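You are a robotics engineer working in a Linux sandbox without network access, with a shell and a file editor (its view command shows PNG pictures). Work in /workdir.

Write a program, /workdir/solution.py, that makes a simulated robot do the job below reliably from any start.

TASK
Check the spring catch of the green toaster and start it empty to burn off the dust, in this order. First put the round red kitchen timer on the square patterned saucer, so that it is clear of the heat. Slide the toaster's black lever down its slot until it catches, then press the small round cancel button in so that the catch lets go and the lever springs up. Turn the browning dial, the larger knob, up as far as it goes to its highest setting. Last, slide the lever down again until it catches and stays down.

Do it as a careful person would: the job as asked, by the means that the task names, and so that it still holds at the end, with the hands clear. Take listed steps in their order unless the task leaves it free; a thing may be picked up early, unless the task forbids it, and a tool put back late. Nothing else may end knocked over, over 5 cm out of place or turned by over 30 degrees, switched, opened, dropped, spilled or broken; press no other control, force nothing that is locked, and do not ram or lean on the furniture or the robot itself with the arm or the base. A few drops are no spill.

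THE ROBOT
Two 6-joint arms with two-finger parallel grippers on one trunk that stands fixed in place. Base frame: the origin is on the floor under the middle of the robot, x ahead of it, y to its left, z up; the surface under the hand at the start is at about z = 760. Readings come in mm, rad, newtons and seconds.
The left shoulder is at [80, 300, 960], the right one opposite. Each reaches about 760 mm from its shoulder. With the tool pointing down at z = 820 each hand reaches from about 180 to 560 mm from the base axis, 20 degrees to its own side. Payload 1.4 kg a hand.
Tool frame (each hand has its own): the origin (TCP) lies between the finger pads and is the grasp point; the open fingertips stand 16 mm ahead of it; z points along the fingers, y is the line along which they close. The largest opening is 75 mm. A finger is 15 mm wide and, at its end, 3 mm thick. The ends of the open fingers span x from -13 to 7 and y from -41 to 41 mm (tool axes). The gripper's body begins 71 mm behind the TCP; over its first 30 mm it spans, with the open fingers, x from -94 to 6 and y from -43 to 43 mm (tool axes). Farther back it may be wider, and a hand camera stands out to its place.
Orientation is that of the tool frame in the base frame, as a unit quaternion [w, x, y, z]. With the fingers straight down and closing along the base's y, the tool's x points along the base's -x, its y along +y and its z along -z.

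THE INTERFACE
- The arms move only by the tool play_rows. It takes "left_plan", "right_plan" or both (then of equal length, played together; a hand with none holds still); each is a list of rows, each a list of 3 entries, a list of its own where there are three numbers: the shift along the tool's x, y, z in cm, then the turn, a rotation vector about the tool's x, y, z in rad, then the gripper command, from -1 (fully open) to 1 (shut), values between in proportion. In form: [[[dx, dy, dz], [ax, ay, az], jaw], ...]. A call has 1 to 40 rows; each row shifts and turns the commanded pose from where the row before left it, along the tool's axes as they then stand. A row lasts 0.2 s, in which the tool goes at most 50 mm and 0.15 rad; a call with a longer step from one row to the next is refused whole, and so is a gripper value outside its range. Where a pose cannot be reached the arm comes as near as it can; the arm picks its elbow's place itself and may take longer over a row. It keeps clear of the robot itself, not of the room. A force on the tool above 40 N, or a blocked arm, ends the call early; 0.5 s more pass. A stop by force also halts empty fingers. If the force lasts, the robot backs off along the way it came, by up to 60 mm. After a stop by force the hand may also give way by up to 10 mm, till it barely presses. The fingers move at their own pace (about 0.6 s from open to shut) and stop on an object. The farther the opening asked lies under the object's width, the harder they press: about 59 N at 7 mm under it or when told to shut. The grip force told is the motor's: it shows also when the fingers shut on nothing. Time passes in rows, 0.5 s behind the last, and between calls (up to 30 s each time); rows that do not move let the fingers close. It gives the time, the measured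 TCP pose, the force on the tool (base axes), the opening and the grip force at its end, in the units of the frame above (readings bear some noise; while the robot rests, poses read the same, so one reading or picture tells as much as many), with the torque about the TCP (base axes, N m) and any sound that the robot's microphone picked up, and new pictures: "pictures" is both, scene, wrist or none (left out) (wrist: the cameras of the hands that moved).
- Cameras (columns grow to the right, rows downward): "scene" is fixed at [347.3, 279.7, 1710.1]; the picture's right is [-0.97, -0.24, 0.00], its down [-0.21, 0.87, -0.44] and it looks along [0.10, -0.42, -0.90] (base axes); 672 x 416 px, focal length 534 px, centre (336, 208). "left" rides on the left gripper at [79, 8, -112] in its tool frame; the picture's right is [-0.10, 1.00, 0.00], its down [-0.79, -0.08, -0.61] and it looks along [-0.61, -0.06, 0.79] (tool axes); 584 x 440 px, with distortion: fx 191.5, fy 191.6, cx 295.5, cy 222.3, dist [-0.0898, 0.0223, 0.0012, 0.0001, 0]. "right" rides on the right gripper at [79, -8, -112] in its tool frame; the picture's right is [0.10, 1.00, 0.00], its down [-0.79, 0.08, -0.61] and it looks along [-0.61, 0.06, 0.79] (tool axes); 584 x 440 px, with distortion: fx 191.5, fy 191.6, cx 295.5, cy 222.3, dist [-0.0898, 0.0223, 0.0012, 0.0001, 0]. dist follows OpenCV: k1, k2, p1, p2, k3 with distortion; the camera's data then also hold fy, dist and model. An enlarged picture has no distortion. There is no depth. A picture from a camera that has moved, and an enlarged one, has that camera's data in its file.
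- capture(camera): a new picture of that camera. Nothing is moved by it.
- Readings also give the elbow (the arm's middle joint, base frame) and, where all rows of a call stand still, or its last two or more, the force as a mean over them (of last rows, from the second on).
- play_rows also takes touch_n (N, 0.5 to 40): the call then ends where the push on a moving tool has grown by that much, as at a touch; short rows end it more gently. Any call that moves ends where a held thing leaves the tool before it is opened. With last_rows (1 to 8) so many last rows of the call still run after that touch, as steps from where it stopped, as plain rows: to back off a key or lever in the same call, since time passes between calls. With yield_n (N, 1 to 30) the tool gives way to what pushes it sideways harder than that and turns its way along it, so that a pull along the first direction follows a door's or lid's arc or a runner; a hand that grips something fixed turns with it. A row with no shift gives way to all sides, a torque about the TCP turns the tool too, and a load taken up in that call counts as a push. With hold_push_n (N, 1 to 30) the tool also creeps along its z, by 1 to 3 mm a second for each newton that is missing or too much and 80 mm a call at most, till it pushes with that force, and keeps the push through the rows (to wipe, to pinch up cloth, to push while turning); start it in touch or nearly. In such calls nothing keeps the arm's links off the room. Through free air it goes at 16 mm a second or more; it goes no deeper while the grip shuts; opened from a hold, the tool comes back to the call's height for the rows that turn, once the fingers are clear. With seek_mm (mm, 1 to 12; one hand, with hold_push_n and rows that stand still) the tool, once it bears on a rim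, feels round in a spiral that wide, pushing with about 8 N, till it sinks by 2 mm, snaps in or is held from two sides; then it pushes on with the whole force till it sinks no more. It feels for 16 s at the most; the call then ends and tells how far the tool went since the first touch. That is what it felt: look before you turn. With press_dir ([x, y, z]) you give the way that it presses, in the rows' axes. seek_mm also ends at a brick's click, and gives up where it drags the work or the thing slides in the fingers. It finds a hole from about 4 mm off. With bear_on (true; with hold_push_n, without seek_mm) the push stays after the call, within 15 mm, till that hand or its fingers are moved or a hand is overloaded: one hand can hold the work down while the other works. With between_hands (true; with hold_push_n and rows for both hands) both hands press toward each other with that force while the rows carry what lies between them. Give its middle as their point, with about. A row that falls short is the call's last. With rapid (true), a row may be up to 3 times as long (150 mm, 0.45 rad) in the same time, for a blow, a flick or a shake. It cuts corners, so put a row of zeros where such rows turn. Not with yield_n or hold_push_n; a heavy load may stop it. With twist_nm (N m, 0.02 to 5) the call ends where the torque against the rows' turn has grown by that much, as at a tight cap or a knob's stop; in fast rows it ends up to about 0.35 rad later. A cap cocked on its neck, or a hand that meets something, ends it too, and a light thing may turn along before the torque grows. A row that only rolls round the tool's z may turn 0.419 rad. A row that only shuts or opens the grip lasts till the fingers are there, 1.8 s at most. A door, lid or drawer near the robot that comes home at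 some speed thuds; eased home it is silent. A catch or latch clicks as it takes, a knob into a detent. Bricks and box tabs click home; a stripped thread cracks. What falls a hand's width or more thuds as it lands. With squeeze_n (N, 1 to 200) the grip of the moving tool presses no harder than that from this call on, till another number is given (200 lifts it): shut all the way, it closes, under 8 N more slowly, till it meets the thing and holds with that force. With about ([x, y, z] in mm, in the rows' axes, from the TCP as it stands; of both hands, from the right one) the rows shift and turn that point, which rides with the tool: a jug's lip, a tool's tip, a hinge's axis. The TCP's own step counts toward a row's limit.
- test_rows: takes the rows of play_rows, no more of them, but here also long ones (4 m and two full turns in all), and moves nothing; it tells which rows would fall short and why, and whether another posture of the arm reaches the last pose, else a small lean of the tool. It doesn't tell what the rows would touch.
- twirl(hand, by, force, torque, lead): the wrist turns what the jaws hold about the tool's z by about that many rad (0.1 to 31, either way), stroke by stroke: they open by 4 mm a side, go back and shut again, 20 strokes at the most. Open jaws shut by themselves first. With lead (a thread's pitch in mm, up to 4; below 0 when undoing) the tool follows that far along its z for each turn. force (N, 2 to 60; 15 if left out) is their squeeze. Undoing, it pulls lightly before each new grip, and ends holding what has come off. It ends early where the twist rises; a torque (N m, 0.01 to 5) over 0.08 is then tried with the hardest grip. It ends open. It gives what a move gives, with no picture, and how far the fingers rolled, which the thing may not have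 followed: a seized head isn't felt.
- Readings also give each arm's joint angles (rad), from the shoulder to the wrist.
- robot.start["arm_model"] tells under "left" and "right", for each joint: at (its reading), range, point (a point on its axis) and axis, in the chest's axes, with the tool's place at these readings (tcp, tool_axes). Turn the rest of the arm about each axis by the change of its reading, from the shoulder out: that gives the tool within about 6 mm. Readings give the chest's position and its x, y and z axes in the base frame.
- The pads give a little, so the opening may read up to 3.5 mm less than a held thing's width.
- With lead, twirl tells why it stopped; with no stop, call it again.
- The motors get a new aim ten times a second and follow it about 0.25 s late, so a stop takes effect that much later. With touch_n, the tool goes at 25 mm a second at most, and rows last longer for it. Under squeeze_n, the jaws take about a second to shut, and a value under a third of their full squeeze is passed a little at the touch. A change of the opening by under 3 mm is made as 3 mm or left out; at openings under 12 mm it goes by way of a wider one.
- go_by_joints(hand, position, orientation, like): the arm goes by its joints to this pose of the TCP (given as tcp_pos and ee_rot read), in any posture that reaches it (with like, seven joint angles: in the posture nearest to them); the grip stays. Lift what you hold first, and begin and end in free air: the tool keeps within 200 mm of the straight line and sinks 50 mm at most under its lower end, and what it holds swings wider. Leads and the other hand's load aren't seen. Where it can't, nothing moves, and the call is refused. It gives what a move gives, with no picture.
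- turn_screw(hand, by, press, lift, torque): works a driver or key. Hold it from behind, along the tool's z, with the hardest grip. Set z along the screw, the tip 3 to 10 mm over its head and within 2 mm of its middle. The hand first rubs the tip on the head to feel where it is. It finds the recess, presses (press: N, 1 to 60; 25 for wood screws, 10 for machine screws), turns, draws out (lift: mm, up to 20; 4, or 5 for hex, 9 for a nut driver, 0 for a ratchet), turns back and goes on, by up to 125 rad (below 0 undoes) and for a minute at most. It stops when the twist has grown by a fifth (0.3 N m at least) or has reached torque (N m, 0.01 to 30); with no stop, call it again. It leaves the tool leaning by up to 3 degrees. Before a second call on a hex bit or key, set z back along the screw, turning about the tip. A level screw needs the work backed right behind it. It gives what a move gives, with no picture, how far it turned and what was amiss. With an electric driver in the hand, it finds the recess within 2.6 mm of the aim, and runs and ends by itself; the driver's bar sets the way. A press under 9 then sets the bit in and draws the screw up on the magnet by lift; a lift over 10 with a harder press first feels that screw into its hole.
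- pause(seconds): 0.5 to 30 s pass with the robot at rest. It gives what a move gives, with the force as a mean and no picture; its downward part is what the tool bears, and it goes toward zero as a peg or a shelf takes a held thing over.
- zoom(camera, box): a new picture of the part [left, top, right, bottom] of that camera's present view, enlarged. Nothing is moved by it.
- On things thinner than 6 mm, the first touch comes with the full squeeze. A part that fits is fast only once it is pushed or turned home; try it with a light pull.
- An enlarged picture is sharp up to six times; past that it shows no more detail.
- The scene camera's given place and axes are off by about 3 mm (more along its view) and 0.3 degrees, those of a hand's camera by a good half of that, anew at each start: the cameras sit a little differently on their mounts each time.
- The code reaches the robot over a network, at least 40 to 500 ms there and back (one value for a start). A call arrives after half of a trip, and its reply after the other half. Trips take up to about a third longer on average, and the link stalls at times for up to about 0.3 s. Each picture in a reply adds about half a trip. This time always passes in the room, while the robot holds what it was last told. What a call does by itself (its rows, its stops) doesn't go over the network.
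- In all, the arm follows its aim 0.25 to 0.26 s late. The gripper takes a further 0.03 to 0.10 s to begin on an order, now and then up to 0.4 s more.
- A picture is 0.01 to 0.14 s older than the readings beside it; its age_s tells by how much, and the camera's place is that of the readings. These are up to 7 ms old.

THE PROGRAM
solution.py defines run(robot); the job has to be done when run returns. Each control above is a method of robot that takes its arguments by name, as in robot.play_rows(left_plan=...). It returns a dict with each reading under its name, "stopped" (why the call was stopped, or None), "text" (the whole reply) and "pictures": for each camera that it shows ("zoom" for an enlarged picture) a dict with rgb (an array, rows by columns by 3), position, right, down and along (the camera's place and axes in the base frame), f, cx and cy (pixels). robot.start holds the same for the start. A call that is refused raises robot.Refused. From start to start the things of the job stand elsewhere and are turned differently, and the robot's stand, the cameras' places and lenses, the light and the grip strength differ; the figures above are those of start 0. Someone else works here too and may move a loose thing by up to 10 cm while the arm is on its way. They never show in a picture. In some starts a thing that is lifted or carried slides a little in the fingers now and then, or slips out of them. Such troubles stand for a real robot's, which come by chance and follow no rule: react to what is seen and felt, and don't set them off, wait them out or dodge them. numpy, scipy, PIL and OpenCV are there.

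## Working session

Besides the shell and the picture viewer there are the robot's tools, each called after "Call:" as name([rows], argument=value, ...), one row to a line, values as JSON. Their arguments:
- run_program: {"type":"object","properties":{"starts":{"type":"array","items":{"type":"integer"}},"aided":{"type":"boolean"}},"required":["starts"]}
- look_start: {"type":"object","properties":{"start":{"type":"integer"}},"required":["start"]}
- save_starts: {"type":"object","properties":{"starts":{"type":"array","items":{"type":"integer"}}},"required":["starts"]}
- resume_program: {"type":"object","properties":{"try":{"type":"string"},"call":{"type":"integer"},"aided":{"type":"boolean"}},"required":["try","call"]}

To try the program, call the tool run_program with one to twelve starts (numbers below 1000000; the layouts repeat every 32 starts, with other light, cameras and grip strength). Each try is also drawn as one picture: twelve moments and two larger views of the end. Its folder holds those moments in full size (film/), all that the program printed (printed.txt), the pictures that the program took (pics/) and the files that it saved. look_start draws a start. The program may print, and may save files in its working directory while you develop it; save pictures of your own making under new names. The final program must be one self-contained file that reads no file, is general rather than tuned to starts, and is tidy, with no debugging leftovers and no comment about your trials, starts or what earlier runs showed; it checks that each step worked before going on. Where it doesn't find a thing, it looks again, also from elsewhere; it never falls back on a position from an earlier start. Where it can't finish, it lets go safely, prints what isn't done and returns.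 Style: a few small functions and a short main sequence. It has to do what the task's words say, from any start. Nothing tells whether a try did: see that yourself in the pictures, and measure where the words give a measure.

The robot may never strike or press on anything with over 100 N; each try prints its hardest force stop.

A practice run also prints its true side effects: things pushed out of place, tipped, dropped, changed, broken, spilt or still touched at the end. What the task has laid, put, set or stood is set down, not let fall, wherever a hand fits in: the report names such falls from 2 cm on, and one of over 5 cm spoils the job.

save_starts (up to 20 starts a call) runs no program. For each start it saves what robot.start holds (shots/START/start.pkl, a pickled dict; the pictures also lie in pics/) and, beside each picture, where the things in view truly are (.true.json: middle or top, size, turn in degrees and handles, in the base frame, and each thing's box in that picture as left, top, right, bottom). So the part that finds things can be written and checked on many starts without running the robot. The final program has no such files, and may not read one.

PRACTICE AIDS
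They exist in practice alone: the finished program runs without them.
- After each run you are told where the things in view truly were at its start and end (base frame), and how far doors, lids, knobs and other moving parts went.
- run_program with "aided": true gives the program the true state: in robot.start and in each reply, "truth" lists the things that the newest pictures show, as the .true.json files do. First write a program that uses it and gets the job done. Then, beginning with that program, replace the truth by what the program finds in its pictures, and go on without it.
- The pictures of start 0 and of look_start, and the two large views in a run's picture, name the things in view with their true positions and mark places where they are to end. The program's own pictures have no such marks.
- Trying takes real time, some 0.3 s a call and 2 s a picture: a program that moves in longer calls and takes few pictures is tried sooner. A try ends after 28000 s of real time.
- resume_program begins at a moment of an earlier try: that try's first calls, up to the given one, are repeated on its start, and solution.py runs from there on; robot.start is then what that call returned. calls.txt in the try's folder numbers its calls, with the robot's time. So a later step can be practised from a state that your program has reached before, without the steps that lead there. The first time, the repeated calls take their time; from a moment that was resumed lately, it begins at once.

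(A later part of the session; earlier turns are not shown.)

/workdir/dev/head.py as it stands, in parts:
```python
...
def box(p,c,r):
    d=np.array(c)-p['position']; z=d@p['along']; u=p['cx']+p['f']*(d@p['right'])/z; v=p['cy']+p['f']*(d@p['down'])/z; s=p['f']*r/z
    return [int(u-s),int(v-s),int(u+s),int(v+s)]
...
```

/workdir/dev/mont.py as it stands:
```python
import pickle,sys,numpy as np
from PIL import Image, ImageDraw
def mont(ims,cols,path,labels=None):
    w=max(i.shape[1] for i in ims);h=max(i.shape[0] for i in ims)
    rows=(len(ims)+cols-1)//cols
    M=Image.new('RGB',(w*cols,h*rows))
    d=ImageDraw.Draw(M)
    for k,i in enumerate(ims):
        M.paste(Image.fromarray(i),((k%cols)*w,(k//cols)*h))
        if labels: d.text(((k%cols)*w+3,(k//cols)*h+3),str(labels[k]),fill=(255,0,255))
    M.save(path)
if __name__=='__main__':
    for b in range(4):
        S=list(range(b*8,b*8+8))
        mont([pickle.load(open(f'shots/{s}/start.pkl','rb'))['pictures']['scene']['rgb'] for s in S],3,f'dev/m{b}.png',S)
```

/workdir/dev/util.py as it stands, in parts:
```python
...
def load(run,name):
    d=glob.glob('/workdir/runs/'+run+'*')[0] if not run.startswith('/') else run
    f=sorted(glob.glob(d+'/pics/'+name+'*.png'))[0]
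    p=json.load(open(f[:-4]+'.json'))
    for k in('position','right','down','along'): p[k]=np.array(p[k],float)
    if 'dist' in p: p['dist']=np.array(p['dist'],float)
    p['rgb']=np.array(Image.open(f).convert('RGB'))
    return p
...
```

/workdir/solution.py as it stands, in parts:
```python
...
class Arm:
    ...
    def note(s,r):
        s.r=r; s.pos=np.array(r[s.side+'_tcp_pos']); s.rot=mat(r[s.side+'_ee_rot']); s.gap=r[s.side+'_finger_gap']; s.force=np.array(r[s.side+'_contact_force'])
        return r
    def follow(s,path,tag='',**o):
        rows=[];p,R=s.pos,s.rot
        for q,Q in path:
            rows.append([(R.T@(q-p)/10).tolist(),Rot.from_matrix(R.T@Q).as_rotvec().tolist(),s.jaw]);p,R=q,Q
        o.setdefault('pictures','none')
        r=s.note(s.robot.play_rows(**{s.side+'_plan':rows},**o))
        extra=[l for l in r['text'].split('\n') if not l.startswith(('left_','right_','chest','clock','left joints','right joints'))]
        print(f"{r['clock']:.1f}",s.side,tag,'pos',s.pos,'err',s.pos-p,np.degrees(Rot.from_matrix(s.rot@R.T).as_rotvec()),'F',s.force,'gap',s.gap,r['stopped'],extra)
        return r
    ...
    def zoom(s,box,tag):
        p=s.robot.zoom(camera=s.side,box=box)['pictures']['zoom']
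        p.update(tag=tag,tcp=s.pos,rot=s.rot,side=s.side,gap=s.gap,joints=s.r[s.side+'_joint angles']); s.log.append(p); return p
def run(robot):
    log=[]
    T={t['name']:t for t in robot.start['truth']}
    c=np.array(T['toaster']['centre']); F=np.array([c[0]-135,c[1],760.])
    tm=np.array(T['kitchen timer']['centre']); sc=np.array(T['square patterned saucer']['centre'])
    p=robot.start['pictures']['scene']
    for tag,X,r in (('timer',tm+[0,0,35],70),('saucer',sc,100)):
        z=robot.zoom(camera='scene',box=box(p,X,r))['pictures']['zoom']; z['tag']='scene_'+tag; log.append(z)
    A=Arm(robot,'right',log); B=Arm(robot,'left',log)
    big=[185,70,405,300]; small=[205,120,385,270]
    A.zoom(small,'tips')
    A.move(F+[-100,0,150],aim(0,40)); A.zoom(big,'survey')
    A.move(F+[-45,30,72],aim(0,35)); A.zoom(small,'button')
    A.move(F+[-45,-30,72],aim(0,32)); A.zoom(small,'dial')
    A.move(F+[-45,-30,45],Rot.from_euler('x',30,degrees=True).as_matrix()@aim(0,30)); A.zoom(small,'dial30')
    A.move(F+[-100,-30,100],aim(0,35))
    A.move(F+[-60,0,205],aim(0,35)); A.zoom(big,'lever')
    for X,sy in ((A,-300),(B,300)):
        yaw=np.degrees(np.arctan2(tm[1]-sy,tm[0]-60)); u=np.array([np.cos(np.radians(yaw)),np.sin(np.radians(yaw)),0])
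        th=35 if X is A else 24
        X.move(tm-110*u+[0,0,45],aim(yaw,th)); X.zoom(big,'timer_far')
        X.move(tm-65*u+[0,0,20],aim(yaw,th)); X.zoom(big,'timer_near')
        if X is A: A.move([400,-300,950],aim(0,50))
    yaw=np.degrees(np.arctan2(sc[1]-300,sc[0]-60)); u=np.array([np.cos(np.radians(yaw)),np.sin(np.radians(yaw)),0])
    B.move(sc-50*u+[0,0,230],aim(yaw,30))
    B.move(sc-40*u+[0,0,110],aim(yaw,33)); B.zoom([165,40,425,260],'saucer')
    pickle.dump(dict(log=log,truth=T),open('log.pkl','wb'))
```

View /workdir/dev/a.png

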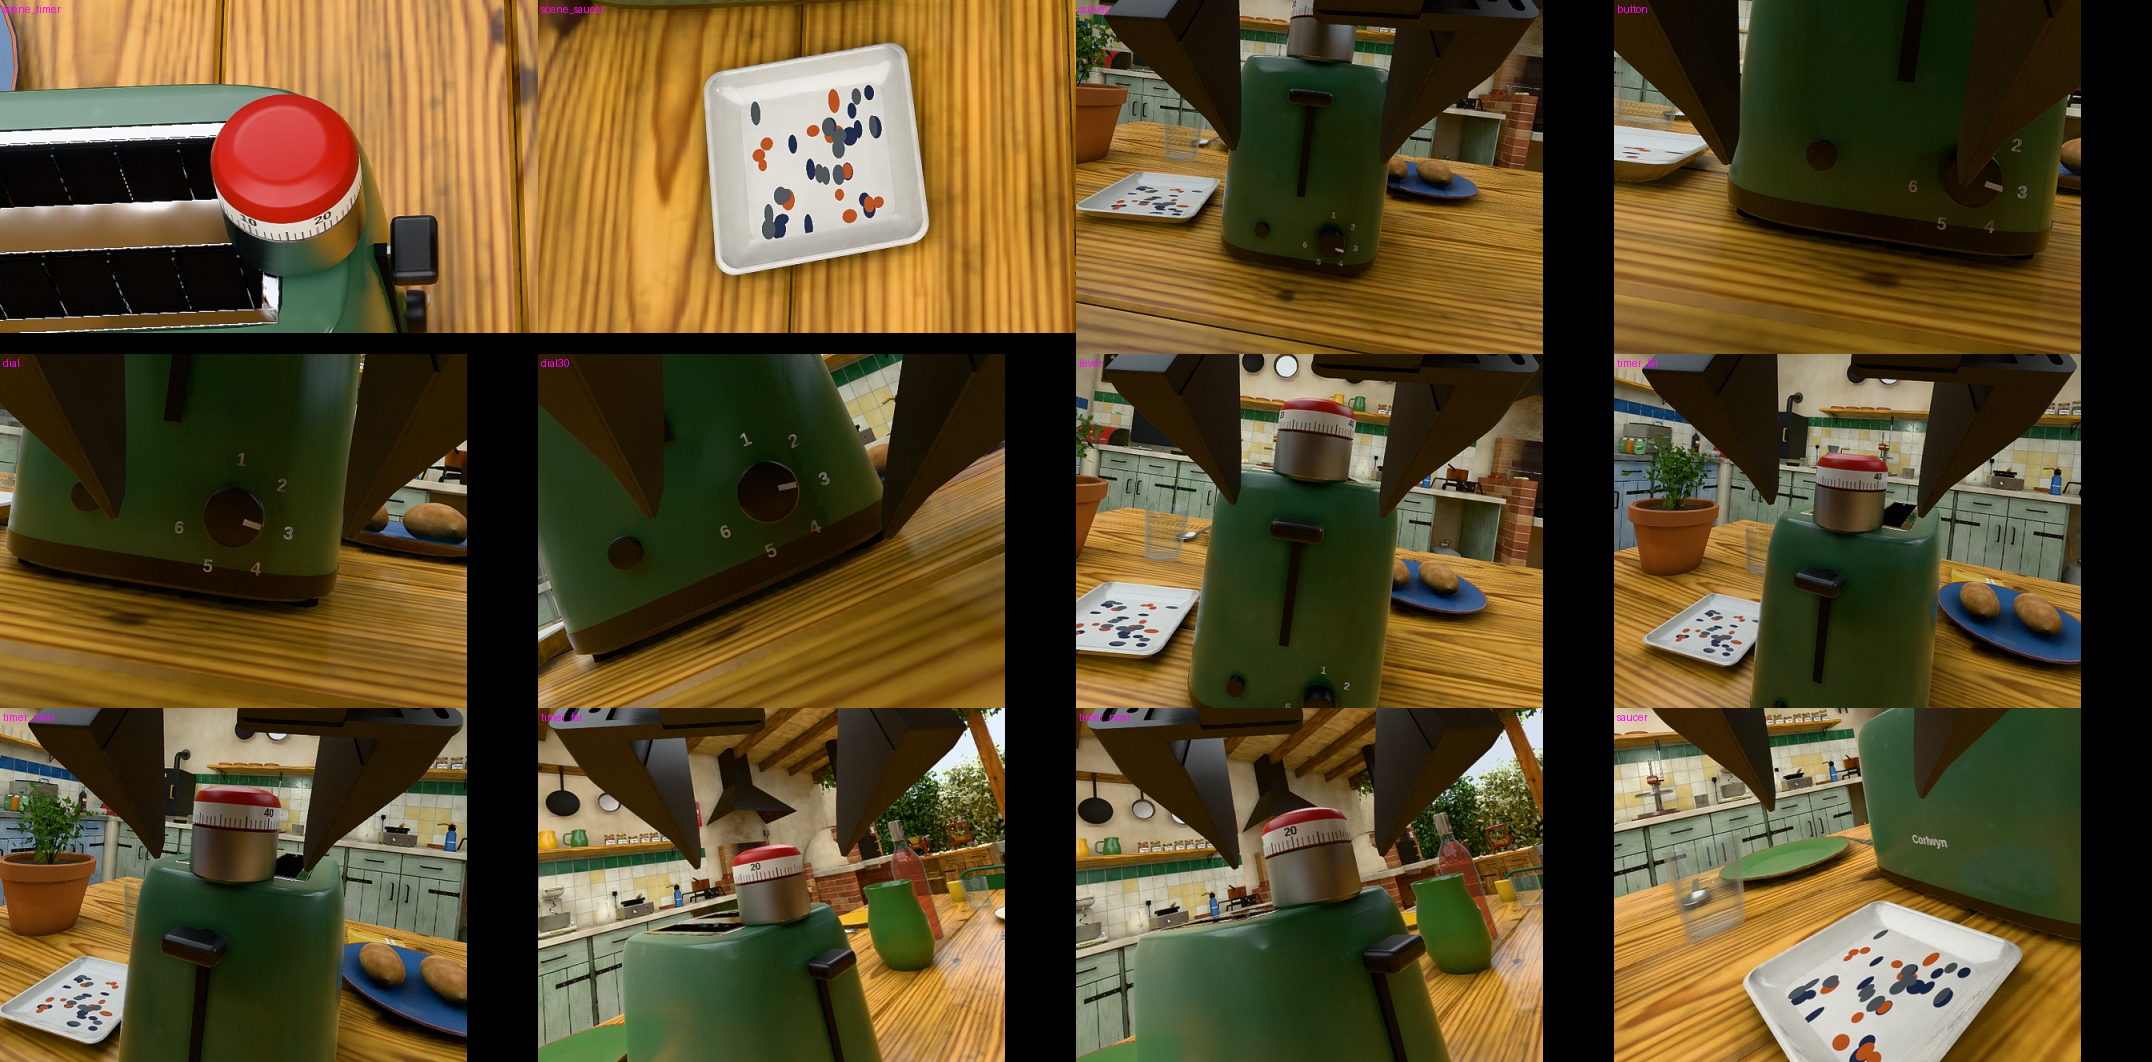

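```bash
cd /workdir; cat > dev/t4.py <<'E'
import sys,pickle; sys.path.insert(0,'dev')
from util import *
from mont import mont
ims=[];ims2=[];ims3=[]
for s in [0,3,7,8,11,14,16,24]:
    d=pickle.load(open(f'runs/005_start{s}/log.pkl','rb'))
    p=[p for p in d['log'] if p['tag']=='survey'][0]
    im=p['rgb'][::-1,::-1][40:380,170:420]
    f=cv2.GaussianBlur(im.astype(np.float32),(0,0),0.8)
    F=np.log((f[...,1]+8)/(f[...,0]+8))
    G=np.log(f[...,1]+8)
    ims.append(im); ims2.append(np.repeat(np.clip(128+F*200,0,255).astype(np.uint8)[...,None],3,2))
    ims3.append(np.repeat(np.clip(128+(F+0.5*(G-4))*120,0,255).astype(np.uint8)[...,None],3,2))
mont(ims+ims2+ims3,8,'dev/a.png')
E
python3 dev/t4.py
```

```text
(no output)
```

View /workdir/dev/a.png

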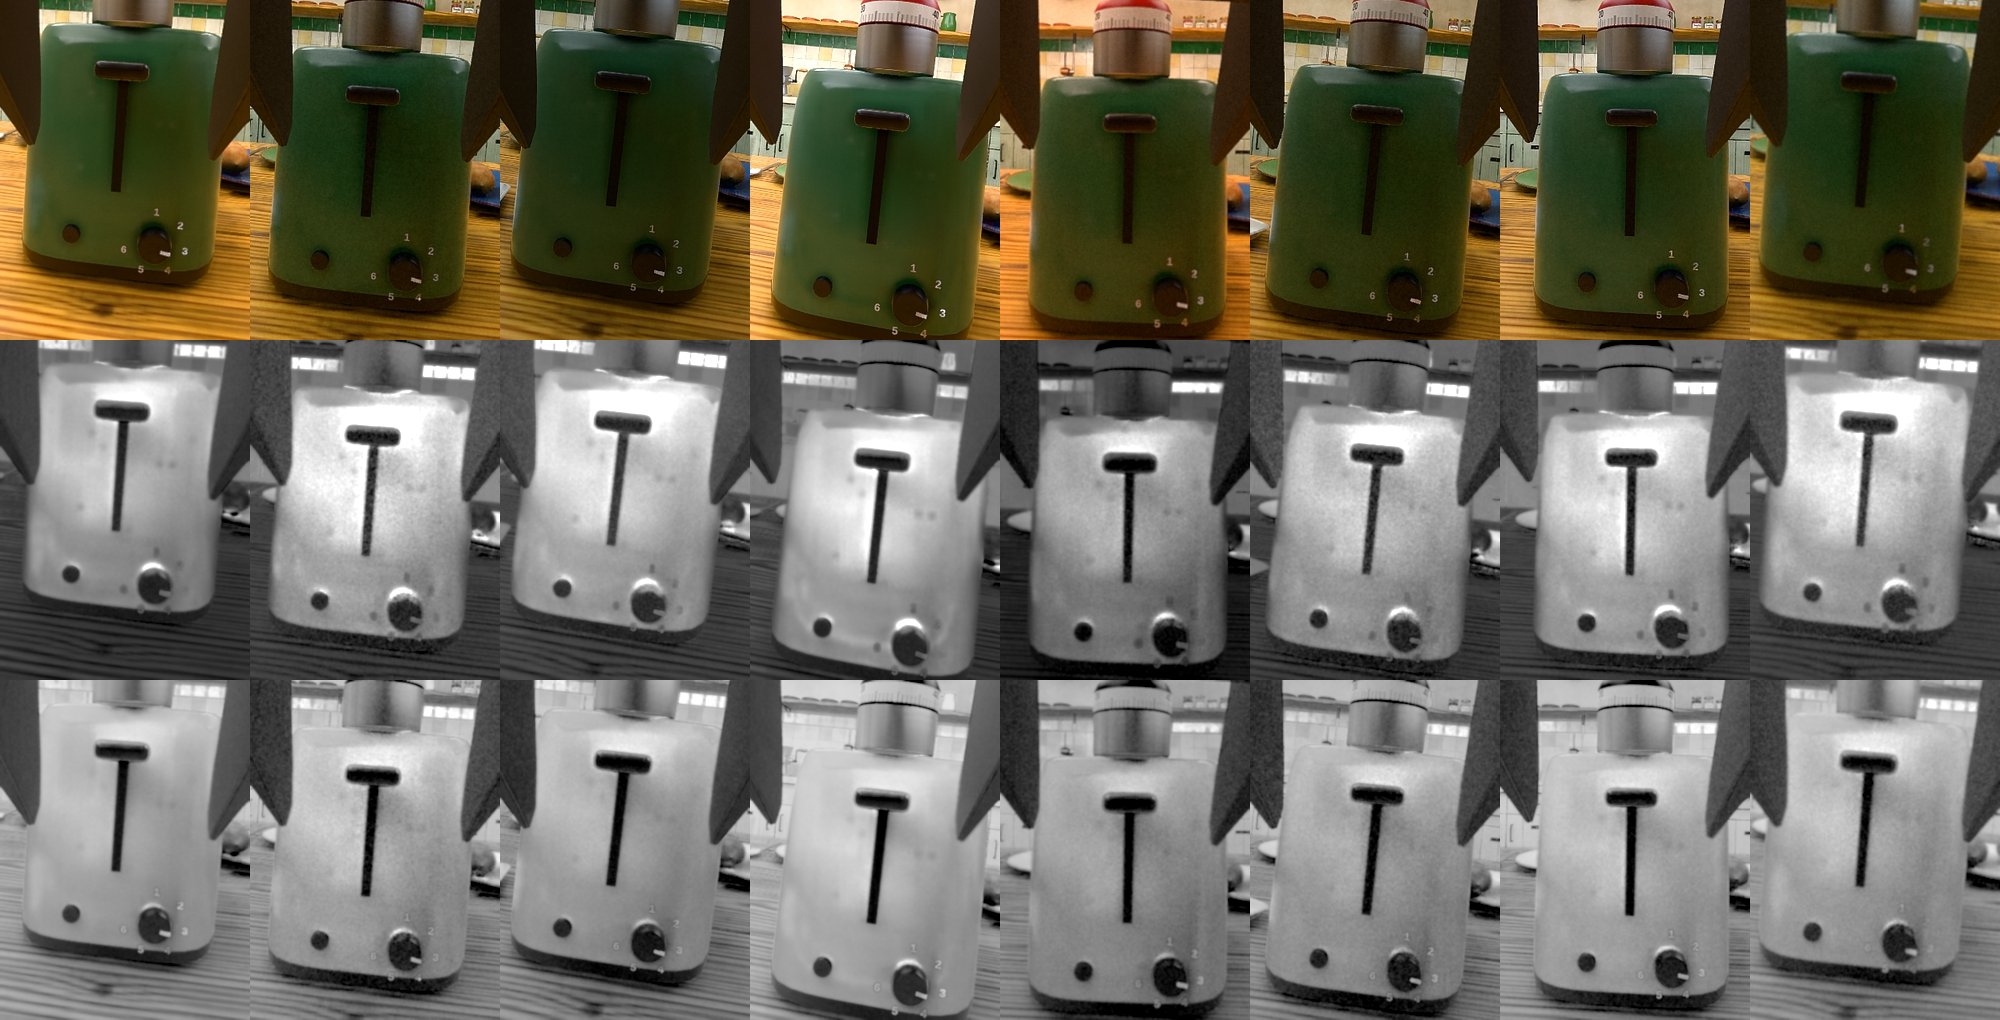

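```bash
cd /workdir; cat > dev/vis.py <<'E'
import numpy as np, cv2
from scipy.optimize import least_squares
from scipy.ndimage import map_coordinates
from scipy.spatial.transform import Rotation as Rot
def ring(r,n=32):
    a=np.linspace(0,2*np.pi,n,endpoint=False); return r*np.stack([np.cos(a),np.sin(a)],1)
def knob(y,z,r,h,bev=1.0):
    return np.vstack([np.c_[np.full(32,x),ring(q)+[y,z]] for x,q in((0,r),(-h+bev,r),(-h,r-bev))])
def block(xs,ys,zs): return np.array([[x,y,z] for x in xs for y in ys for z in zs],float)
def project(v,X):
    d=(X-v['position'])@np.array([v['right'],v['down'],v['along']]).T
    return d[...,:2]/d[...,2:]*v['f']+[v['cx']-.5,v['cy']-.5]
def outline(v,X,step=4):
    uv=project(v,X); h=cv2.convexHull(uv.astype(np.float32),returnPoints=False).ravel(); h=np.r_[h,h[0]]
    s=np.r_[0,np.cumsum(np.linalg.norm(np.diff(uv[h],axis=0),axis=1))]
    t=np.arange(step/2,s[-1],step); k=np.searchsorted(s,t)-1
    fr=((t-s[k])/(s[k+1]-s[k]))[:,None]
    e=uv[h[k+1]]-uv[h[k]]; n=np.c_[e[:,1],-e[:,0]]/np.linalg.norm(e,axis=1)[:,None]
    return h[k],h[k+1],fr,n
def green(rgb):
    f=np.log(cv2.GaussianBlur(rgb.astype(np.float32),(0,0),1.0)+8)
    return -(1.5*f[...,1]-f[...,0])
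def sample(F,uv): return map_coordinates(F,[uv[...,1],uv[...,0]],order=1,cval=np.nan)
def edges(F,uv,n,w):
    t=np.arange(-w,w+.1,.5); P=uv[:,None]+t[None,:,None]*n[:,None]
    g=np.nan_to_num(sample(F,P-1.5*n[:,None])-sample(F,P+1.5*n[:,None]))
    k=np.clip(g.argmax(1),1,len(t)-2); i=np.arange(len(k)); a,b,c=g[i,k-1],g[i,k],g[i,k+1]
    return uv+(t[k]+.25*np.clip((a-c)/np.minimum(a-2*b+c,-1e-6),-1,1))[:,None]*n,b
def finger_mask(v):
    M=np.zeros(v['rgb'].shape[:2],np.uint8)
    for s in(-1,1):
        g=v['gap']/2
        P=np.array([[x,s*y,z] for x,y,z in [(6,g-2,18),(-9,g-2,18),(6,g+5,18),(-9,g+5,18),(9,g-2,-60),(9,g+30,-60),(-94,g-2,-60),(-94,g+30,-60)]])
        cv2.fillConvexPoly(M,cv2.convexHull(np.round(project(v,v['tcp']+P@v['rot'].T)).astype(np.int32)),1)
    return M
E
cat > dev/t5.py <<'E'
import sys,pickle; sys.path.insert(0,'dev')
from vis import *
from mont import mont
np.set_printoptions(precision=1,suppress=True,linewidth=200)
G0=dict(dr=12,dh=11,br=6.5,sw=3.5,sz=73,sx=-0.5,lx=-26,lw=19,lz0=156,lz1=170,bz=19,bx=0)
def parts(G):
    return [knob(-30,38,G['dr'],G['dh']),knob(30,38,G['br'],4,.6),block([G['sx']],[-G['sw'],G['sw']],[G['sz'],165]),
      np.vstack([block([G['lx']+2,-4],[-G['lw'],G['lw']],[G['lz0']+2,G['lz1']-2]),block([G['lx']+2,-6],[-G['lw']+2,G['lw']-2],[G['lz0'],G['lz1']]),block([G['lx']],[-G['lw']+2,G['lw']-2],[G['lz0']+2,G['lz1']-2])]),block([G['bx']],[-45,45],[6,G['bz']])]
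def placed(v,x,X): return v['tcp']+Rot.from_rotvec(np.radians(x[3:])).apply(X+v['F']+x[:3]-v['tcp'])
def samples(v,x,G):
    Ps=parts(G); A=[];off=0
    for j,P in enumerate(Ps):
        a,b,fr,n=outline(v,placed(v,x,P),3); X=P[a]*(1-fr)+P[b]*fr
        keep=np.ones(len(a),bool)
        if j==2: keep=X[:,2]<140
        if j==4: keep=(X[:,2]>G['bz']-.01)&(np.abs(X[:,1]+30)>16)
        if j==3: keep=(np.abs(X[:,1])>6)|(X[:,2]>168)
        A.append((a[keep]+off,b[keep]+off,fr[keep],n[keep],np.full(keep.sum(),j))); off+=len(P)
    return [np.concatenate(c) for c in zip(*A)]
def pts(G,a,b,fr): P=np.vstack(parts(G)); return P[a]*(1-fr)+P[b]*fr
sig=np.array([8,8,8,4,4,4.])
def fit(v,G):
    F=green(v['rgb']); F[finger_mask(v)>0]=np.nan; x=np.zeros(6)
    a,b,fr,n,j=samples(v,x,G); uv=project(v,placed(v,x,pts(G,a,b,fr)))
    S=np.mgrid[-80:81:3,-80:81:3].reshape(2,-1).T; best=(-9,)
    for sc in(.94,1,1.06):
        U=(uv-uv.mean(0))*sc+uv.mean(0)+S[:,None]
        s=np.nan_to_num(np.clip(sample(F,U-4*n)-sample(F,U+4*n),-.4,.4)).mean(1)
        if s.max()>best[0]: best=(s.max(),U[s.argmax()])
    uv=best[1]
    for w in(9,5,3,2):
        e,g=edges(F,uv,n,w); X=pts(G,a,b,fr); ok=g>.12
        r=least_squares(lambda y:np.r_[np.arcsinh(((project(v,placed(v,y,X[ok]))-e[ok])*n[ok]).sum(1)/.7)*.7,y/sig],x); x=r.x
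        obs=(a[ok],b[ok],fr[ok],n[ok],e[ok],j[ok])
        a,b,fr,n,j=samples(v,x,G); uv=project(v,placed(v,x,pts(G,a,b,fr)))
    return x,obs
if __name__=='__main__':
    V=[]
    for s in [0,3,7,8,11,14,16,24]:
        d=pickle.load(open(f'runs/005_start{s}/log.pkl','rb')); c=d['truth']['toaster']['centre']
        for p in d['log']:
            if p['tag'] in('survey','button','dial','dial30','lever','timer_far') and p['side']=='right': p['F']=np.array([c[0]-135,c[1],760.]); p['s']=s; V.append(p)
    G=dict(G0); K=list(G)
    for it in range(3):
        R=[fit(v,G) for v in V]
        from scipy.sparse import lil_matrix
        def res(z):
            g=dict(zip(K,z[:len(K)])); P=np.vstack(parts(g)); out=[]
            for i,(v,(x,(a,b,fr,n,e,j))) in enumerate(zip(V,R)):
                y=z[len(K)+6*i:][:6]
                out+=[np.arcsinh(((project(v,placed(v,y,P[a]*(1-fr)+P[b]*fr))-e)*n).sum(1)/.7)*.7,y/sig]
            return np.concatenate(out)
        z0=np.r_[[G[k] for k in K],np.concatenate([r[0] for r in R])]
        Sp=lil_matrix((len(res(z0)),len(z0))); o=0
        for i,r in enumerate(R): m=len(r[1][0])+6; Sp[o:o+m,:len(K)]=1; Sp[o:o+m,len(K)+6*i:len(K)+6*i+6]=1; o+=m
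        r=least_squares(res,z0,jac_sparsity=Sp,x_scale='jac',max_nfev=30); G=dict(zip(K,r.x[:len(K)])); print({k:round(float(v),2) for k,v in G.items()},np.sqrt(np.mean(r.fun**2)))
    ims=[]
    for v in V:
        x,obs=fit(v,G); print(v['s'],v['tag'].ljust(10),x,np.bincount(obs[5],minlength=5))
        if v['s']==7:
            im=np.clip(v['rgb']*1.8,0,255).astype(np.uint8); im[finger_mask(v)>0,2]=120
            a,b,fr,n,j=samples(v,x,G)
            for u in project(v,placed(v,x,pts(G,a,b,fr))): cv2.circle(im,tuple(np.round(u).astype(int).tolist()),0,(255,0,255))
            ims.append(im)
    mont(ims,3,'dev/a.png')
E
time python3 dev/t5.py
```

```text
{'dr': 11.8, 'dh': 8.74, 'br': 6.34, 'sw': 3.5, 'sz': 72.84, 'sx': 0.44, 'lx': -22.03, 'lw': 17.32, 'lz0': 153.68, 'lz1': 165.76, 'bz': 18.14, 'bx': -1.61} 0.4740480630398535
{'dr': 11.46, 'dh': 8.52, 'br': 6.24, 'sw': 3.46, 'sz': 72.46, 'sx': -0.2, 'lx': -22.45, 'lw': 16.7, 'lz0': 152.38, 'lz1': 163.39, 'bz': 17.44, 'bx': -1.57} 0.44380409739076626
{'dr': 11.23, 'dh': 9.76, 'br': 6.2, 'sw': 3.43, 'sz': 72.51, 'sx': -0.51, 'lx': -23.48, 'lw': 16.43, 'lz0': 152.5, 'lz1': 162.59, 'bz': 16.99, 'bx': -1.22} 0.4346953442189504
0 survey     [ 5.6  8.8 12.3  0.1 -2.2 -2. ] [34 19 67 31 27]
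0 button     [ 0.8  9.5 14.   0.4 -2.6 -2.1] [54 40 91  0 59]
0 dial       [ 1.3  4.1 12.9  0.2 -3.2 -1.1] [72 19 71  0 58]
0 dial30     [ 1.7  2.2 11.5  0.  -2.6 -0.9] [71 42 13  0 60]
0 lever      [-1.1  6.6 13.   0.3 -3.2 -2.2] [29 25 83 40  0]
0 timer_far  [ 1.7  2.9 13.3 -0.4 -3.  -1.8] [ 0  0 76 41  0]
3 survey     [ 4.   3.4  3.8  0.3 -0.6 -0.2] [36 20 67 30 28]
3 button     [ 1.3  3.2  5.5  0.4 -0.6 -0.7] [60 39 99  0 59]
3 dial       [ 2.  -0.   5.4  0.3 -1.  -0.1] [71 41 91  0 59]
3 dial30     [ 3.2 -0.9  3.9  0.3 -1.   0.9] [73 43 33  0 62]
3 lever      [-1.5  2.2  5.3  0.3 -1.8 -0. ] [ 0  5 86 43  0]
3 timer_far  [ 1.1 -1.8  6.7 -0.1 -1.   0.1] [ 0  0 78 42  0]
7 survey     [-3.9  7.9 11.5  2.8 -3.1 -0.8] [36 20 69 30 28]
7 button     [-6.9  7.8 13.2  2.9 -3.2 -0.7] [52 40 75  0 60]
7 dial       [-5.3  3.  14.6  2.6 -3.9  0.2] [76 19 63  0 61]
7 dial30     [-6.7  1.  17.1  1.9 -3.1  1.3] [75 45  0  0 64]
7 lever      [-7.6  7.1 13.6  2.7 -4.  -0.7] [27 26 84 43  0]
7 timer_far  [-7.5  2.1 15.8  2.2 -3.9 -0.8] [ 0  9 76 44  0]
8 survey     [ 5.5  2.9 -3.3  2.2  2.9 -4.2] [38 20 69 31 29]
8 button     [-0.1  2.9 -4.4  2.5  1.3 -3.5] [ 78  40 120   0  61]
8 dial       [-0.1  0.9 -5.3  3.   1.4 -3.1] [ 76  42 111   0  60]
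8 dial30     [ 3.   1.1 -5.5  3.6  3.  -1.8] [76 42 60  0 61]
8 lever      [-3.1  1.2 -4.6  2.7  0.9 -3. ] [ 0  0 92 46  0]
8 timer_far  [-2.1 -1.7 -2.8  2.1  3.4 -2.9] [ 0  0 51 46  0]
11 survey     [ 8.2 -1.4 -6.3 -3.   3.5  1.3] [37 20 67 29 28]
11 button     [ 4.9 -3.1 -6.6 -2.9  2.3  1.7] [ 75  40 123   0  59]
11 dial       [ 4.8 -3.  -7.5 -2.9  2.4  1.3] [ 72  42 119   0  60]
11 dial30     [  6.7  -1.5 -10.7  -2.7   1.6   2.4] [72 43 55  0 62]
11 lever      [ 4.  -2.9 -7.5 -3.   2.1  2. ] [ 0  0 91 44  0]
11 timer_far  [ 3.9 -2.9 -4.2 -3.3  2.3  1.7] [ 0  0 53 45  0]
14 survey     [ 2.8  1.2 -6.8  1.3  3.1  0.4] [37 20 67 30 28]
14 button     [ 1.   0.9 -8.7  1.2  2.   0.7] [ 80  42 138   0  61]
14 dial       [ 2.6 -0.8 -8.9  1.4  2.1  1.1] [ 72  42 117   0  60]
14 dial30     [ 3.1 -0.3 -8.4  1.4  2.1  2.2] [74 44 56  0 64]
14 lever      [ -1.1   0.2 -10.3   1.4  -0.4   1.1] [ 0  0 86 44  0]
14 timer_far  [-0.9 -2.  -2.9  0.6  3.7  0.9] [ 0  0 59 46  0]
16 survey     [11.7 -2.6 -6.4 -3.1  3.2  0.1] [36 20 65 29 27]
16 button     [ 8.5 -2.6 -7.6 -3.1  1.8  0.1] [ 77  40 132   0  60]
16 dial       [ 9.4 -4.1 -8.6 -2.7  2.4  0.6] [ 70  40 125   0  58]
16 dial30     [ 11.2  -2.4 -11.5  -2.3   2.7   0.6] [71 42 74  0 61]
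16 lever      [  5.7  -2.9 -11.5  -3.1  -1.3   0.3] [ 0  0 83 43  0]
16 timer_far  [ 7.9 -3.6 -4.6 -3.3  3.9  0.3] [ 0  0 55 45  0]
24 survey     [-0.7  7.7  8.5  0.3 -0.3  1.1] [35 20 67 30 28]
24 button     [-5.6  7.1  8.7  0.4 -0.5  1.1] [61 41 98  0 62]
24 dial       [-5.7  3.   9.1 -0.1 -1.6  1.1] [72 43 81  0 61]
24 dial30     [-4.3  0.8  8.9 -0.4 -0.8  3.5] [75 45  6  0 65]
24 lever      [-7.9  5.4  9.1  0.2 -2.1  1.4] [16 15 86 42  0]
24 timer_far  [-4.5  2.6 10.4 -0.4 -2.2  0.2] [ 0  0 79 43  0]
real	0m40.726s
user	0m38.930s
sys	0m1.900s
```

View /workdir/dev/a.png

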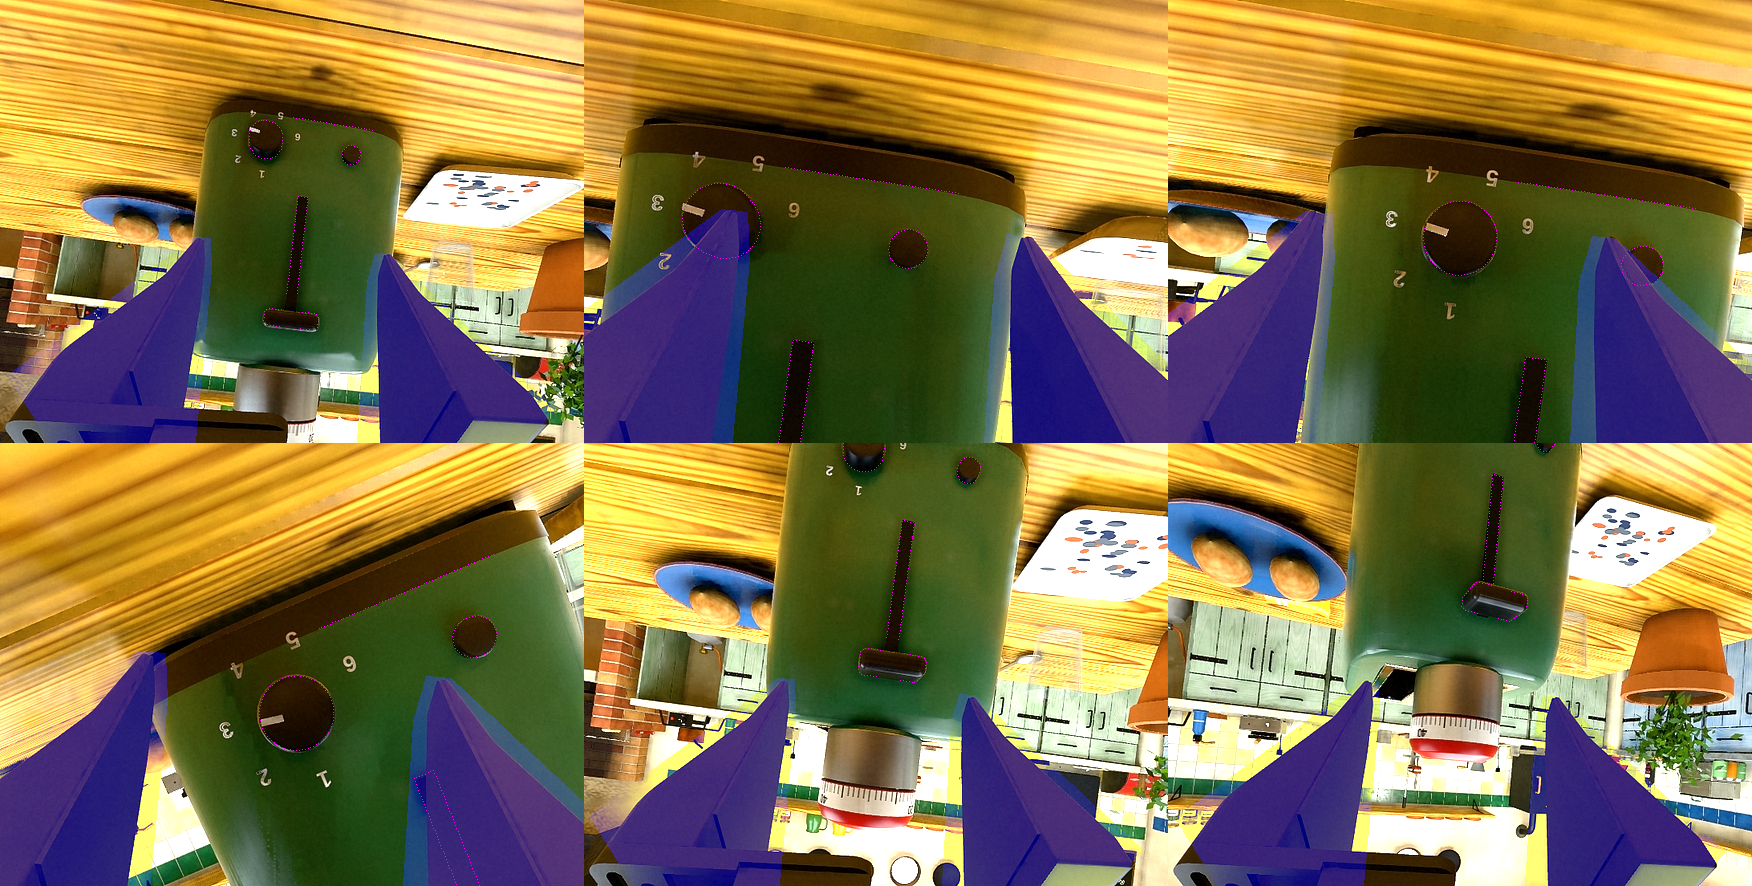

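```bash
cd /workdir; cat > dev/core0.py <<'E'
import cv2
import numpy as np
from scipy.ndimage import map_coordinates
from scipy.optimize import least_squares
from scipy.spatial.transform import Rotation

TABLE = 760.0
X, Y, Z = np.eye(3)
NOSE = np.array([-5.0, 0, 16])
CHIN = np.array([4.5, 0, 16])

def turn(degrees):
    return Rotation.from_rotvec(degrees, degrees=True).as_matrix()

def aim(yaw, pitch):
    return turn(yaw * Z) @ turn((pitch + 90) * Y)

def block(xs, ys, zs):
    return np.array([[x, y, z] for x in xs for y in ys for z in zs], float)

def lathe(profile):
    a = np.linspace(0, 2 * np.pi, 32, endpoint=False)
    return np.array([[r * np.cos(t), r * np.sin(t), z] for r, z in profile for t in a])

DIAL, BUTTON = np.array([0, -30.0, 38]), np.array([0, 30.0, 38])
def knob(at, radius, height):
    return at + lathe([(radius, 0), (radius, height - 1), (radius - 1, height)]) @ turn(-90 * Y).T
LEVER = np.vstack([block([-22, -6], [-16.5, 16.5], [154, 161]), block([-24, -6], [-14.5, 14.5], [152.5, 162.5])])
PANEL = [(knob(DIAL, 11.2, 10.5), None), (knob(BUTTON, 6.2, 4), None),
         (block([-0.5], [-3.5, 3.5], [72.5, 165]), lambda p: (p[:, 2] < 145)),
         (block([-1], [-45, 45], [6, 17]), lambda p: (p[:, 2] > 16.9) & (p[:, 1] > -14))]

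def project(view, points):
    local = (points - view["position"]) @ view["axes"].T
    return local[..., :2] / local[..., 2:] * view["f"] + [view["cx"] - 0.5, view["cy"] - 0.5]

def sample(image, pixels):
    return map_coordinates(image, [pixels[..., 1], pixels[..., 0]], order=1, cval=np.nan)

def log_colours(view):
    return cv2.split(np.log(cv2.GaussianBlur(view["rgb"].astype(np.float32), (0, 0), 1.0) + 8))

def not_green(view):
    r, g, b = log_colours(view)
    return r - 1.5 * g

def outline(view, parts, pose):
    found = []
    for number, (points, keep) in enumerate(parts):
        pixels = project(view, pose(points))
        hull = cv2.convexHull(pixels.astype(np.float32), returnPoints=False).ravel()
        hull = np.r_[hull, hull[0]]
        sides = np.diff(pixels[hull], axis=0)
        run = np.r_[0, np.cumsum(np.linalg.norm(sides, axis=1))]
        at = np.arange(1.5, run[-1], 3)
        side = sides[np.searchsorted(run, at) - 1]
        normals = side[:, ::-1] * [1, -1] / np.linalg.norm(side, axis=1)[:, None]
        rim = np.column_stack([np.interp(at, run, c) for c in points[hull].T])
        use = keep(rim) if keep else slice(None)
        found.append((rim[use], normals[use], np.full(len(rim), number)[use]))
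    return [np.concatenate(c) for c in zip(*found)]

def step_across(image, pixels, normals, half):
    return sample(image, pixels - half * normals) - sample(image, pixels + half * normals)

def fit(view, image, parts, pose, spread, search):
    x = np.zeros(len(spread))
    rim, normals, part = outline(view, parts, lambda p: pose(x, p))
    pixels = project(view, pose(x, rim))
    shifts = np.mgrid[-search:search + 1:3, -search:search + 1:3].reshape(2, -1).T
    middle = pixels.mean(0)
    tries = np.concatenate([(pixels - middle) * s + middle + shifts[:, None] for s in (0.92, 1, 1.08)])
    pixels = tries[np.nan_to_num(step_across(image, tries, normals, 4)).clip(-0.4, 0.4).sum(1).argmax()]
    for window in (9, 5, 3, 2):
        probes = pixels[:, None] + np.arange(-window, window + 0.1, 0.25)[:, None] * normals[:, None]
        steps = np.nan_to_num(step_across(image, probes, normals[:, None], 1.5))
        edges, clear = probes[np.arange(len(rim)), steps.argmax(1)], steps.max(1) > 0.12
        def misfit(x):
            off = ((project(view, pose(x, rim)) - edges) * normals).sum(1)[clear]
            return np.r_[0.7 * np.arcsinh(off / 0.7), x / spread]
        x = least_squares(misfit, x).x
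        rim, normals, part = outline(view, parts, lambda p: pose(x, p))
        pixels = project(view, pose(x, rim))
    steps = step_across(image, pixels, normals, 2)
    seen = ~np.isnan(steps)
    return x, np.bincount(part, steps > 0.12, len(parts)) / np.maximum(np.bincount(part, seen, len(parts)), 10)

class Hand:
    def __init__(self, robot, side):
        self.robot, self.side, self.jaw = robot, side, -1.0
        self.shift, self.twist, self.mount = np.zeros(3), np.eye(3), np.zeros(3)
        self.note(robot.start)

    def note(self, reply):
        self.reply = reply
        self.read_pos = np.array(reply[self.side + "_tcp_pos"])
        self.read_rot = Rotation.from_quat(np.roll(reply[self.side + "_ee_rot"], -1)).as_matrix()
        self.gap = reply[self.side + "_finger_gap"]
        self.force = np.array(reply[self.side + "_contact_force"])

    @property
    def pos(self):
        return self.read_pos + self.shift

    @property
    def rot(self):
        return self.twist @ self.read_rot

    def at(self, point):
        return self.pos + self.rot @ point

    def follow(self, poses, **options):
        rows, pos, rot = [], self.pos, self.rot
        for to_pos, to_rot in poses:
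            shift = (to_pos - pos) @ self.twist.T @ rot / 10
            rows.append([shift.tolist(), Rotation.from_matrix(rot.T @ to_rot).as_rotvec().tolist(), self.jaw])
            pos, rot = to_pos, to_rot
        self.note(self.robot.play_rows(**{self.side + "_plan": rows}, pictures="none", **options))

    def line(self, to, rot=None, point=np.zeros(3), pace=20, **options):
        rot = self.rot if rot is None else rot
        shift, swing = to - rot @ point - self.pos, Rotation.from_matrix(rot @ self.rot.T).as_rotvec(degrees=True)
        rows = int(np.clip(np.ceil(max(np.linalg.norm(shift) / pace, np.linalg.norm(swing) / 6)), 1, 40))
        self.follow([(self.pos + shift * k, turn(swing * k) @ self.rot) for k in np.arange(1, rows + 1) / rows], **options)

    def move(self, to, rot=None, point=np.zeros(3), within=2, **options):
        rot = self.rot if rot is None else rot
        for _ in range(5):
            self.line(to, rot, point, **options)
            if np.linalg.norm(self.at(point) - to) < within:
                break

    def grip(self, gap, **options):
        self.jaw = 1 - gap / 37.5
        self.follow([(self.pos, self.rot)], **options)

    def view(self, box=(190, 80, 400, 290)):
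        view = self.robot.zoom(camera=self.side, box=list(box))["pictures"]["zoom"]
        view["axes"] = np.array([view["right"], view["down"], view["along"]]) @ self.read_rot
        view["position"] = (view["position"] - self.read_pos) @ self.read_rot + self.mount
        return view

    def hide_fingers(self, view, image):
        for side in (-1, 1):
            g = self.gap / 2
            finger = np.vstack([block([7, -9], [g - 2, g + 5], [19]), block([9, -94], [g - 2, g + 30], [-60])])
            cv2.fillConvexPoly(image, cv2.convexHull(project(view, finger * [1, side, 1]).astype(np.int32)), np.nan)
        return image

    def sight(self, frame, parts, feature, spread, search):
        view = self.view()
        origin, axes = frame
        pose = lambda x, p: (p @ axes.T + origin - self.pos - x[:3]) @ turn(x[3:]) @ self.rot
        x, support = fit(view, self.hide_fingers(view, feature(view)), parts, pose, np.repeat(spread, 3), search)
        self.shift, self.twist = self.shift + x[:3], turn(x[3:]) @ self.twist
        LOG('sight', x, support*100, 'total', self.shift, Rotation.from_matrix(self.twist).as_rotvec(degrees=True))
        return view
E
cat > dev/proxy.py <<'E'

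import pickle as _pk
np.set_printoptions(precision=1,suppress=True,linewidth=250)
_f=open('log.txt','w'); _views=[]
def LOG(*a): print(*a,file=_f,flush=True)
class Proxy:
    def __init__(s,r): s._r=r; s.start=r.start; s.Refused=r.Refused; s.n=0
    def __getattr__(s,name):
        def call(**k):
            r=getattr(s._r,name)(**k); s.n+=1
            T={t['name']:t for t in r.get('truth',[])}
            tr=' '.join(f"{a}={T[b].get(c)}" for a,b,c in(('lev','toaster lever','now'),('btn','toaster cancel button','now'),('dial','toaster browning dial','now'),('T','toaster','centre'),('tim','kitchen timer','centre'),('tilt','kitchen timer','tilt')) if b in T)
            if 'clock' in r:
                h='left' if 'left_plan' in k or k.get('hand')=='left' else 'right'
                ex=[l for l in r['text'].split('\n') if not l.startswith(('left_','right_','chest','clock','left joints','right joints'))]
                rows=k.get(h+'_plan',[])
                LOG(s.n,f"t{r['clock']}",h[0],len(rows),np.array(r[h+'_tcp_pos']),'F',np.array(r[h+'_contact_force']),'gap',r[h+'_finger_gap'],tr,*ex)
            else: LOG(s.n,name,k.get('camera'),tr)
            return r
        return call
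E
cat > dev/exp.py <<'E'
def run(robot):
    T={t['name']:t for t in robot.start['truth']}
    c=np.array(T['toaster']['centre']); O=np.array([c[0]-135,c[1],760.]); fr=(O,np.eye(3))
    h=Hand(Proxy(robot),'right')
    h.move(O+[-85,0,140],aim(0,35),NOSE,8); h.sight(fr,PANEL,not_green,(12,4),75)
    h.jaw=1
    h.move(O+[-45,0,180],aim(0,35),CHIN,4); h.sight(fr,PANEL+[(LEVER,None)],not_green,(4,2),24)
    h.move(O+[-14,0,175],aim(0,35),CHIN,2)
    for k in range(14):
        p=h.at(CHIN)-O
        h.line(O+[-14,0,p[2]-12],aim(0,35),CHIN,6); LOG('chin',h.at(CHIN)-O,Rotation.from_matrix(h.rot@aim(0,35).T).as_rotvec(degrees=True))
        if k in(4,8): h.view()
        if 'click' in h.reply['text'] or h.reply['stopped']: break
    LOG(h.reply['text'])
    h.line(h.pos+[0,0,25]); h.move(O+[-50,0,140],aim(0,35),NOSE,8); h.view()
    h.move(O+[-50,30,60],aim(0,33),NOSE,5); h.move(O+[-25,30,58],aim(0,33),NOSE,3); h.sight(fr,PANEL[:2]+PANEL[3:],not_green,(4,2),24)
    h.move(O+[-18,30,35],aim(0,33),NOSE,1.5); h.view()
    for k in range(10):
        p=h.at(NOSE)-O
        h.line(O+[min(p[0],-4)+4,30,35],aim(0,33),NOSE,2); LOG('nose',h.at(NOSE)-O)
        if 'click' in h.reply['text'] or h.reply['stopped'] or h.force[0]<-25: break
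    h.view()
    h.move(O+[-40,30,45],aim(0,33),NOSE,8);h.view()
E
cat dev/core0.py dev/proxy.py dev/exp.py > solution.py; python3 -c "
exec(open('dev/core0.py').read()); print(aim(0,90).round(2), aim(0,35).round(2))"
```

```text
[[-1.  0.  0.]
 [ 0.  1.  0.]
 [-0.  0. -1.]] [[-0.57  0.    0.82]
 [ 0.    1.    0.  ]
 [-0.82  0.   -0.57]]
```

Call:
run_program(starts=[0], aided=true)

```text
start 0: the program ran to its end; ended at 44 s after 49 calls; force stops 1, the hardest at 40 N; side effects: none; picture: runs/006_start0/film.png
truly, at the start (base frame, mm): kitchen timer middle [593.0, -130.0, 967.0], turned 91.0 degrees; square patterned saucer middle [533.0, 71.0, 768.0], turned -129.0 degrees; toaster lever middle [661.0, -130.0, 886.0], slid to -0.0 (shut 0.0, open 76.0); toaster cancel button middle [555.0, -100.0, 798.0], slid to -0.0 (shut 0.0, open 2.0); toaster browning dial middle [552.0, -160.0, 798.0], turned to 100.0 degrees (shut 0.0, open 250.0); red napkin middle [470.0, 300.0, 760.0], its own corners [[580.0, 190.0, 760.0], [580.0, 410.0, 760.0], [360.0, 410.0, 760.0], [360.0, 190.0, 760.0]], 100% lying open; dial middle [592.0, -131.0, 997.0], turned to 0.0 degrees (shut 0.0, open 355.0); green napkin middle [471.0, -601.0, 762.0], its own corners [[524.0, -655.0, 760.0], [525.0, -654.0, 761.0], [524.0, -653.0, 761.0], [521.0, -655.0, 762.0]], 26% lying open; toaster middle [692.0, -130.0, 855.0], turned -90.0 degrees; pot of thyme middle [770.0, 290.0, 896.0], turned 77.0 degrees; water jug middle [708.0, -573.0, 840.0], turned -70.0 degrees
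truly, at the end (base frame, mm): kitchen timer middle [594.0, -132.0, 967.0], turned 92.0 degrees; square patterned saucer middle [533.0, 71.0, 768.0], turned -129.0 degrees; toaster lever middle [662.0, -131.0, 886.0], slid to -0.0 (shut 0.0, open 76.0); toaster cancel button middle [556.0, -102.0, 798.0], slid to -0.0 (shut 0.0, open 2.0); toaster browning dial middle [553.0, -162.0, 798.0], turned to 100.0 degrees (shut 0.0, open 250.0); red napkin middle [470.0, 300.0, 760.0], its own corners [[580.0, 190.0, 760.0], [580.0, 410.0, 760.0], [360.0, 410.0, 760.0], [360.0, 190.0, 760.0]], 100% lying open; toaster middle [693.0, -131.0, 855.0], turned -90.0 degrees; dial middle [593.0, -132.0, 997.0], turned to 0.0 degrees (shut 0.0, open 355.0); pot of thyme middle [770.0, 290.0, 896.0], turned 77.0 degrees; tumbler middle [840.0, 130.0, 806.0], turned -38.0 degrees; bread roll middle [890.0, -285.0, 788.0]; earthenware plate middle [890.0, -330.0, 770.0], turned 149.0 degrees
truly, parts that move: toaster lever slides from 0 (shut) to 76 (open) mm: -0 at the start, -0 to 75.4 on the way, -0 at the end; toaster cancel button slides from 0 (shut) to 2 (open) mm: -0 at the start, -0 to 0.3 on the way, -0 at the end; toaster browning dial turns from 0 (shut) to 250 (open) degrees: 100 at the start, 100 to 100 on the way, 100 at the end; dial turns from 0 (shut) to 355 (open) degrees: 0 at the start, 0 to 0 on the way, 0 at the end
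```

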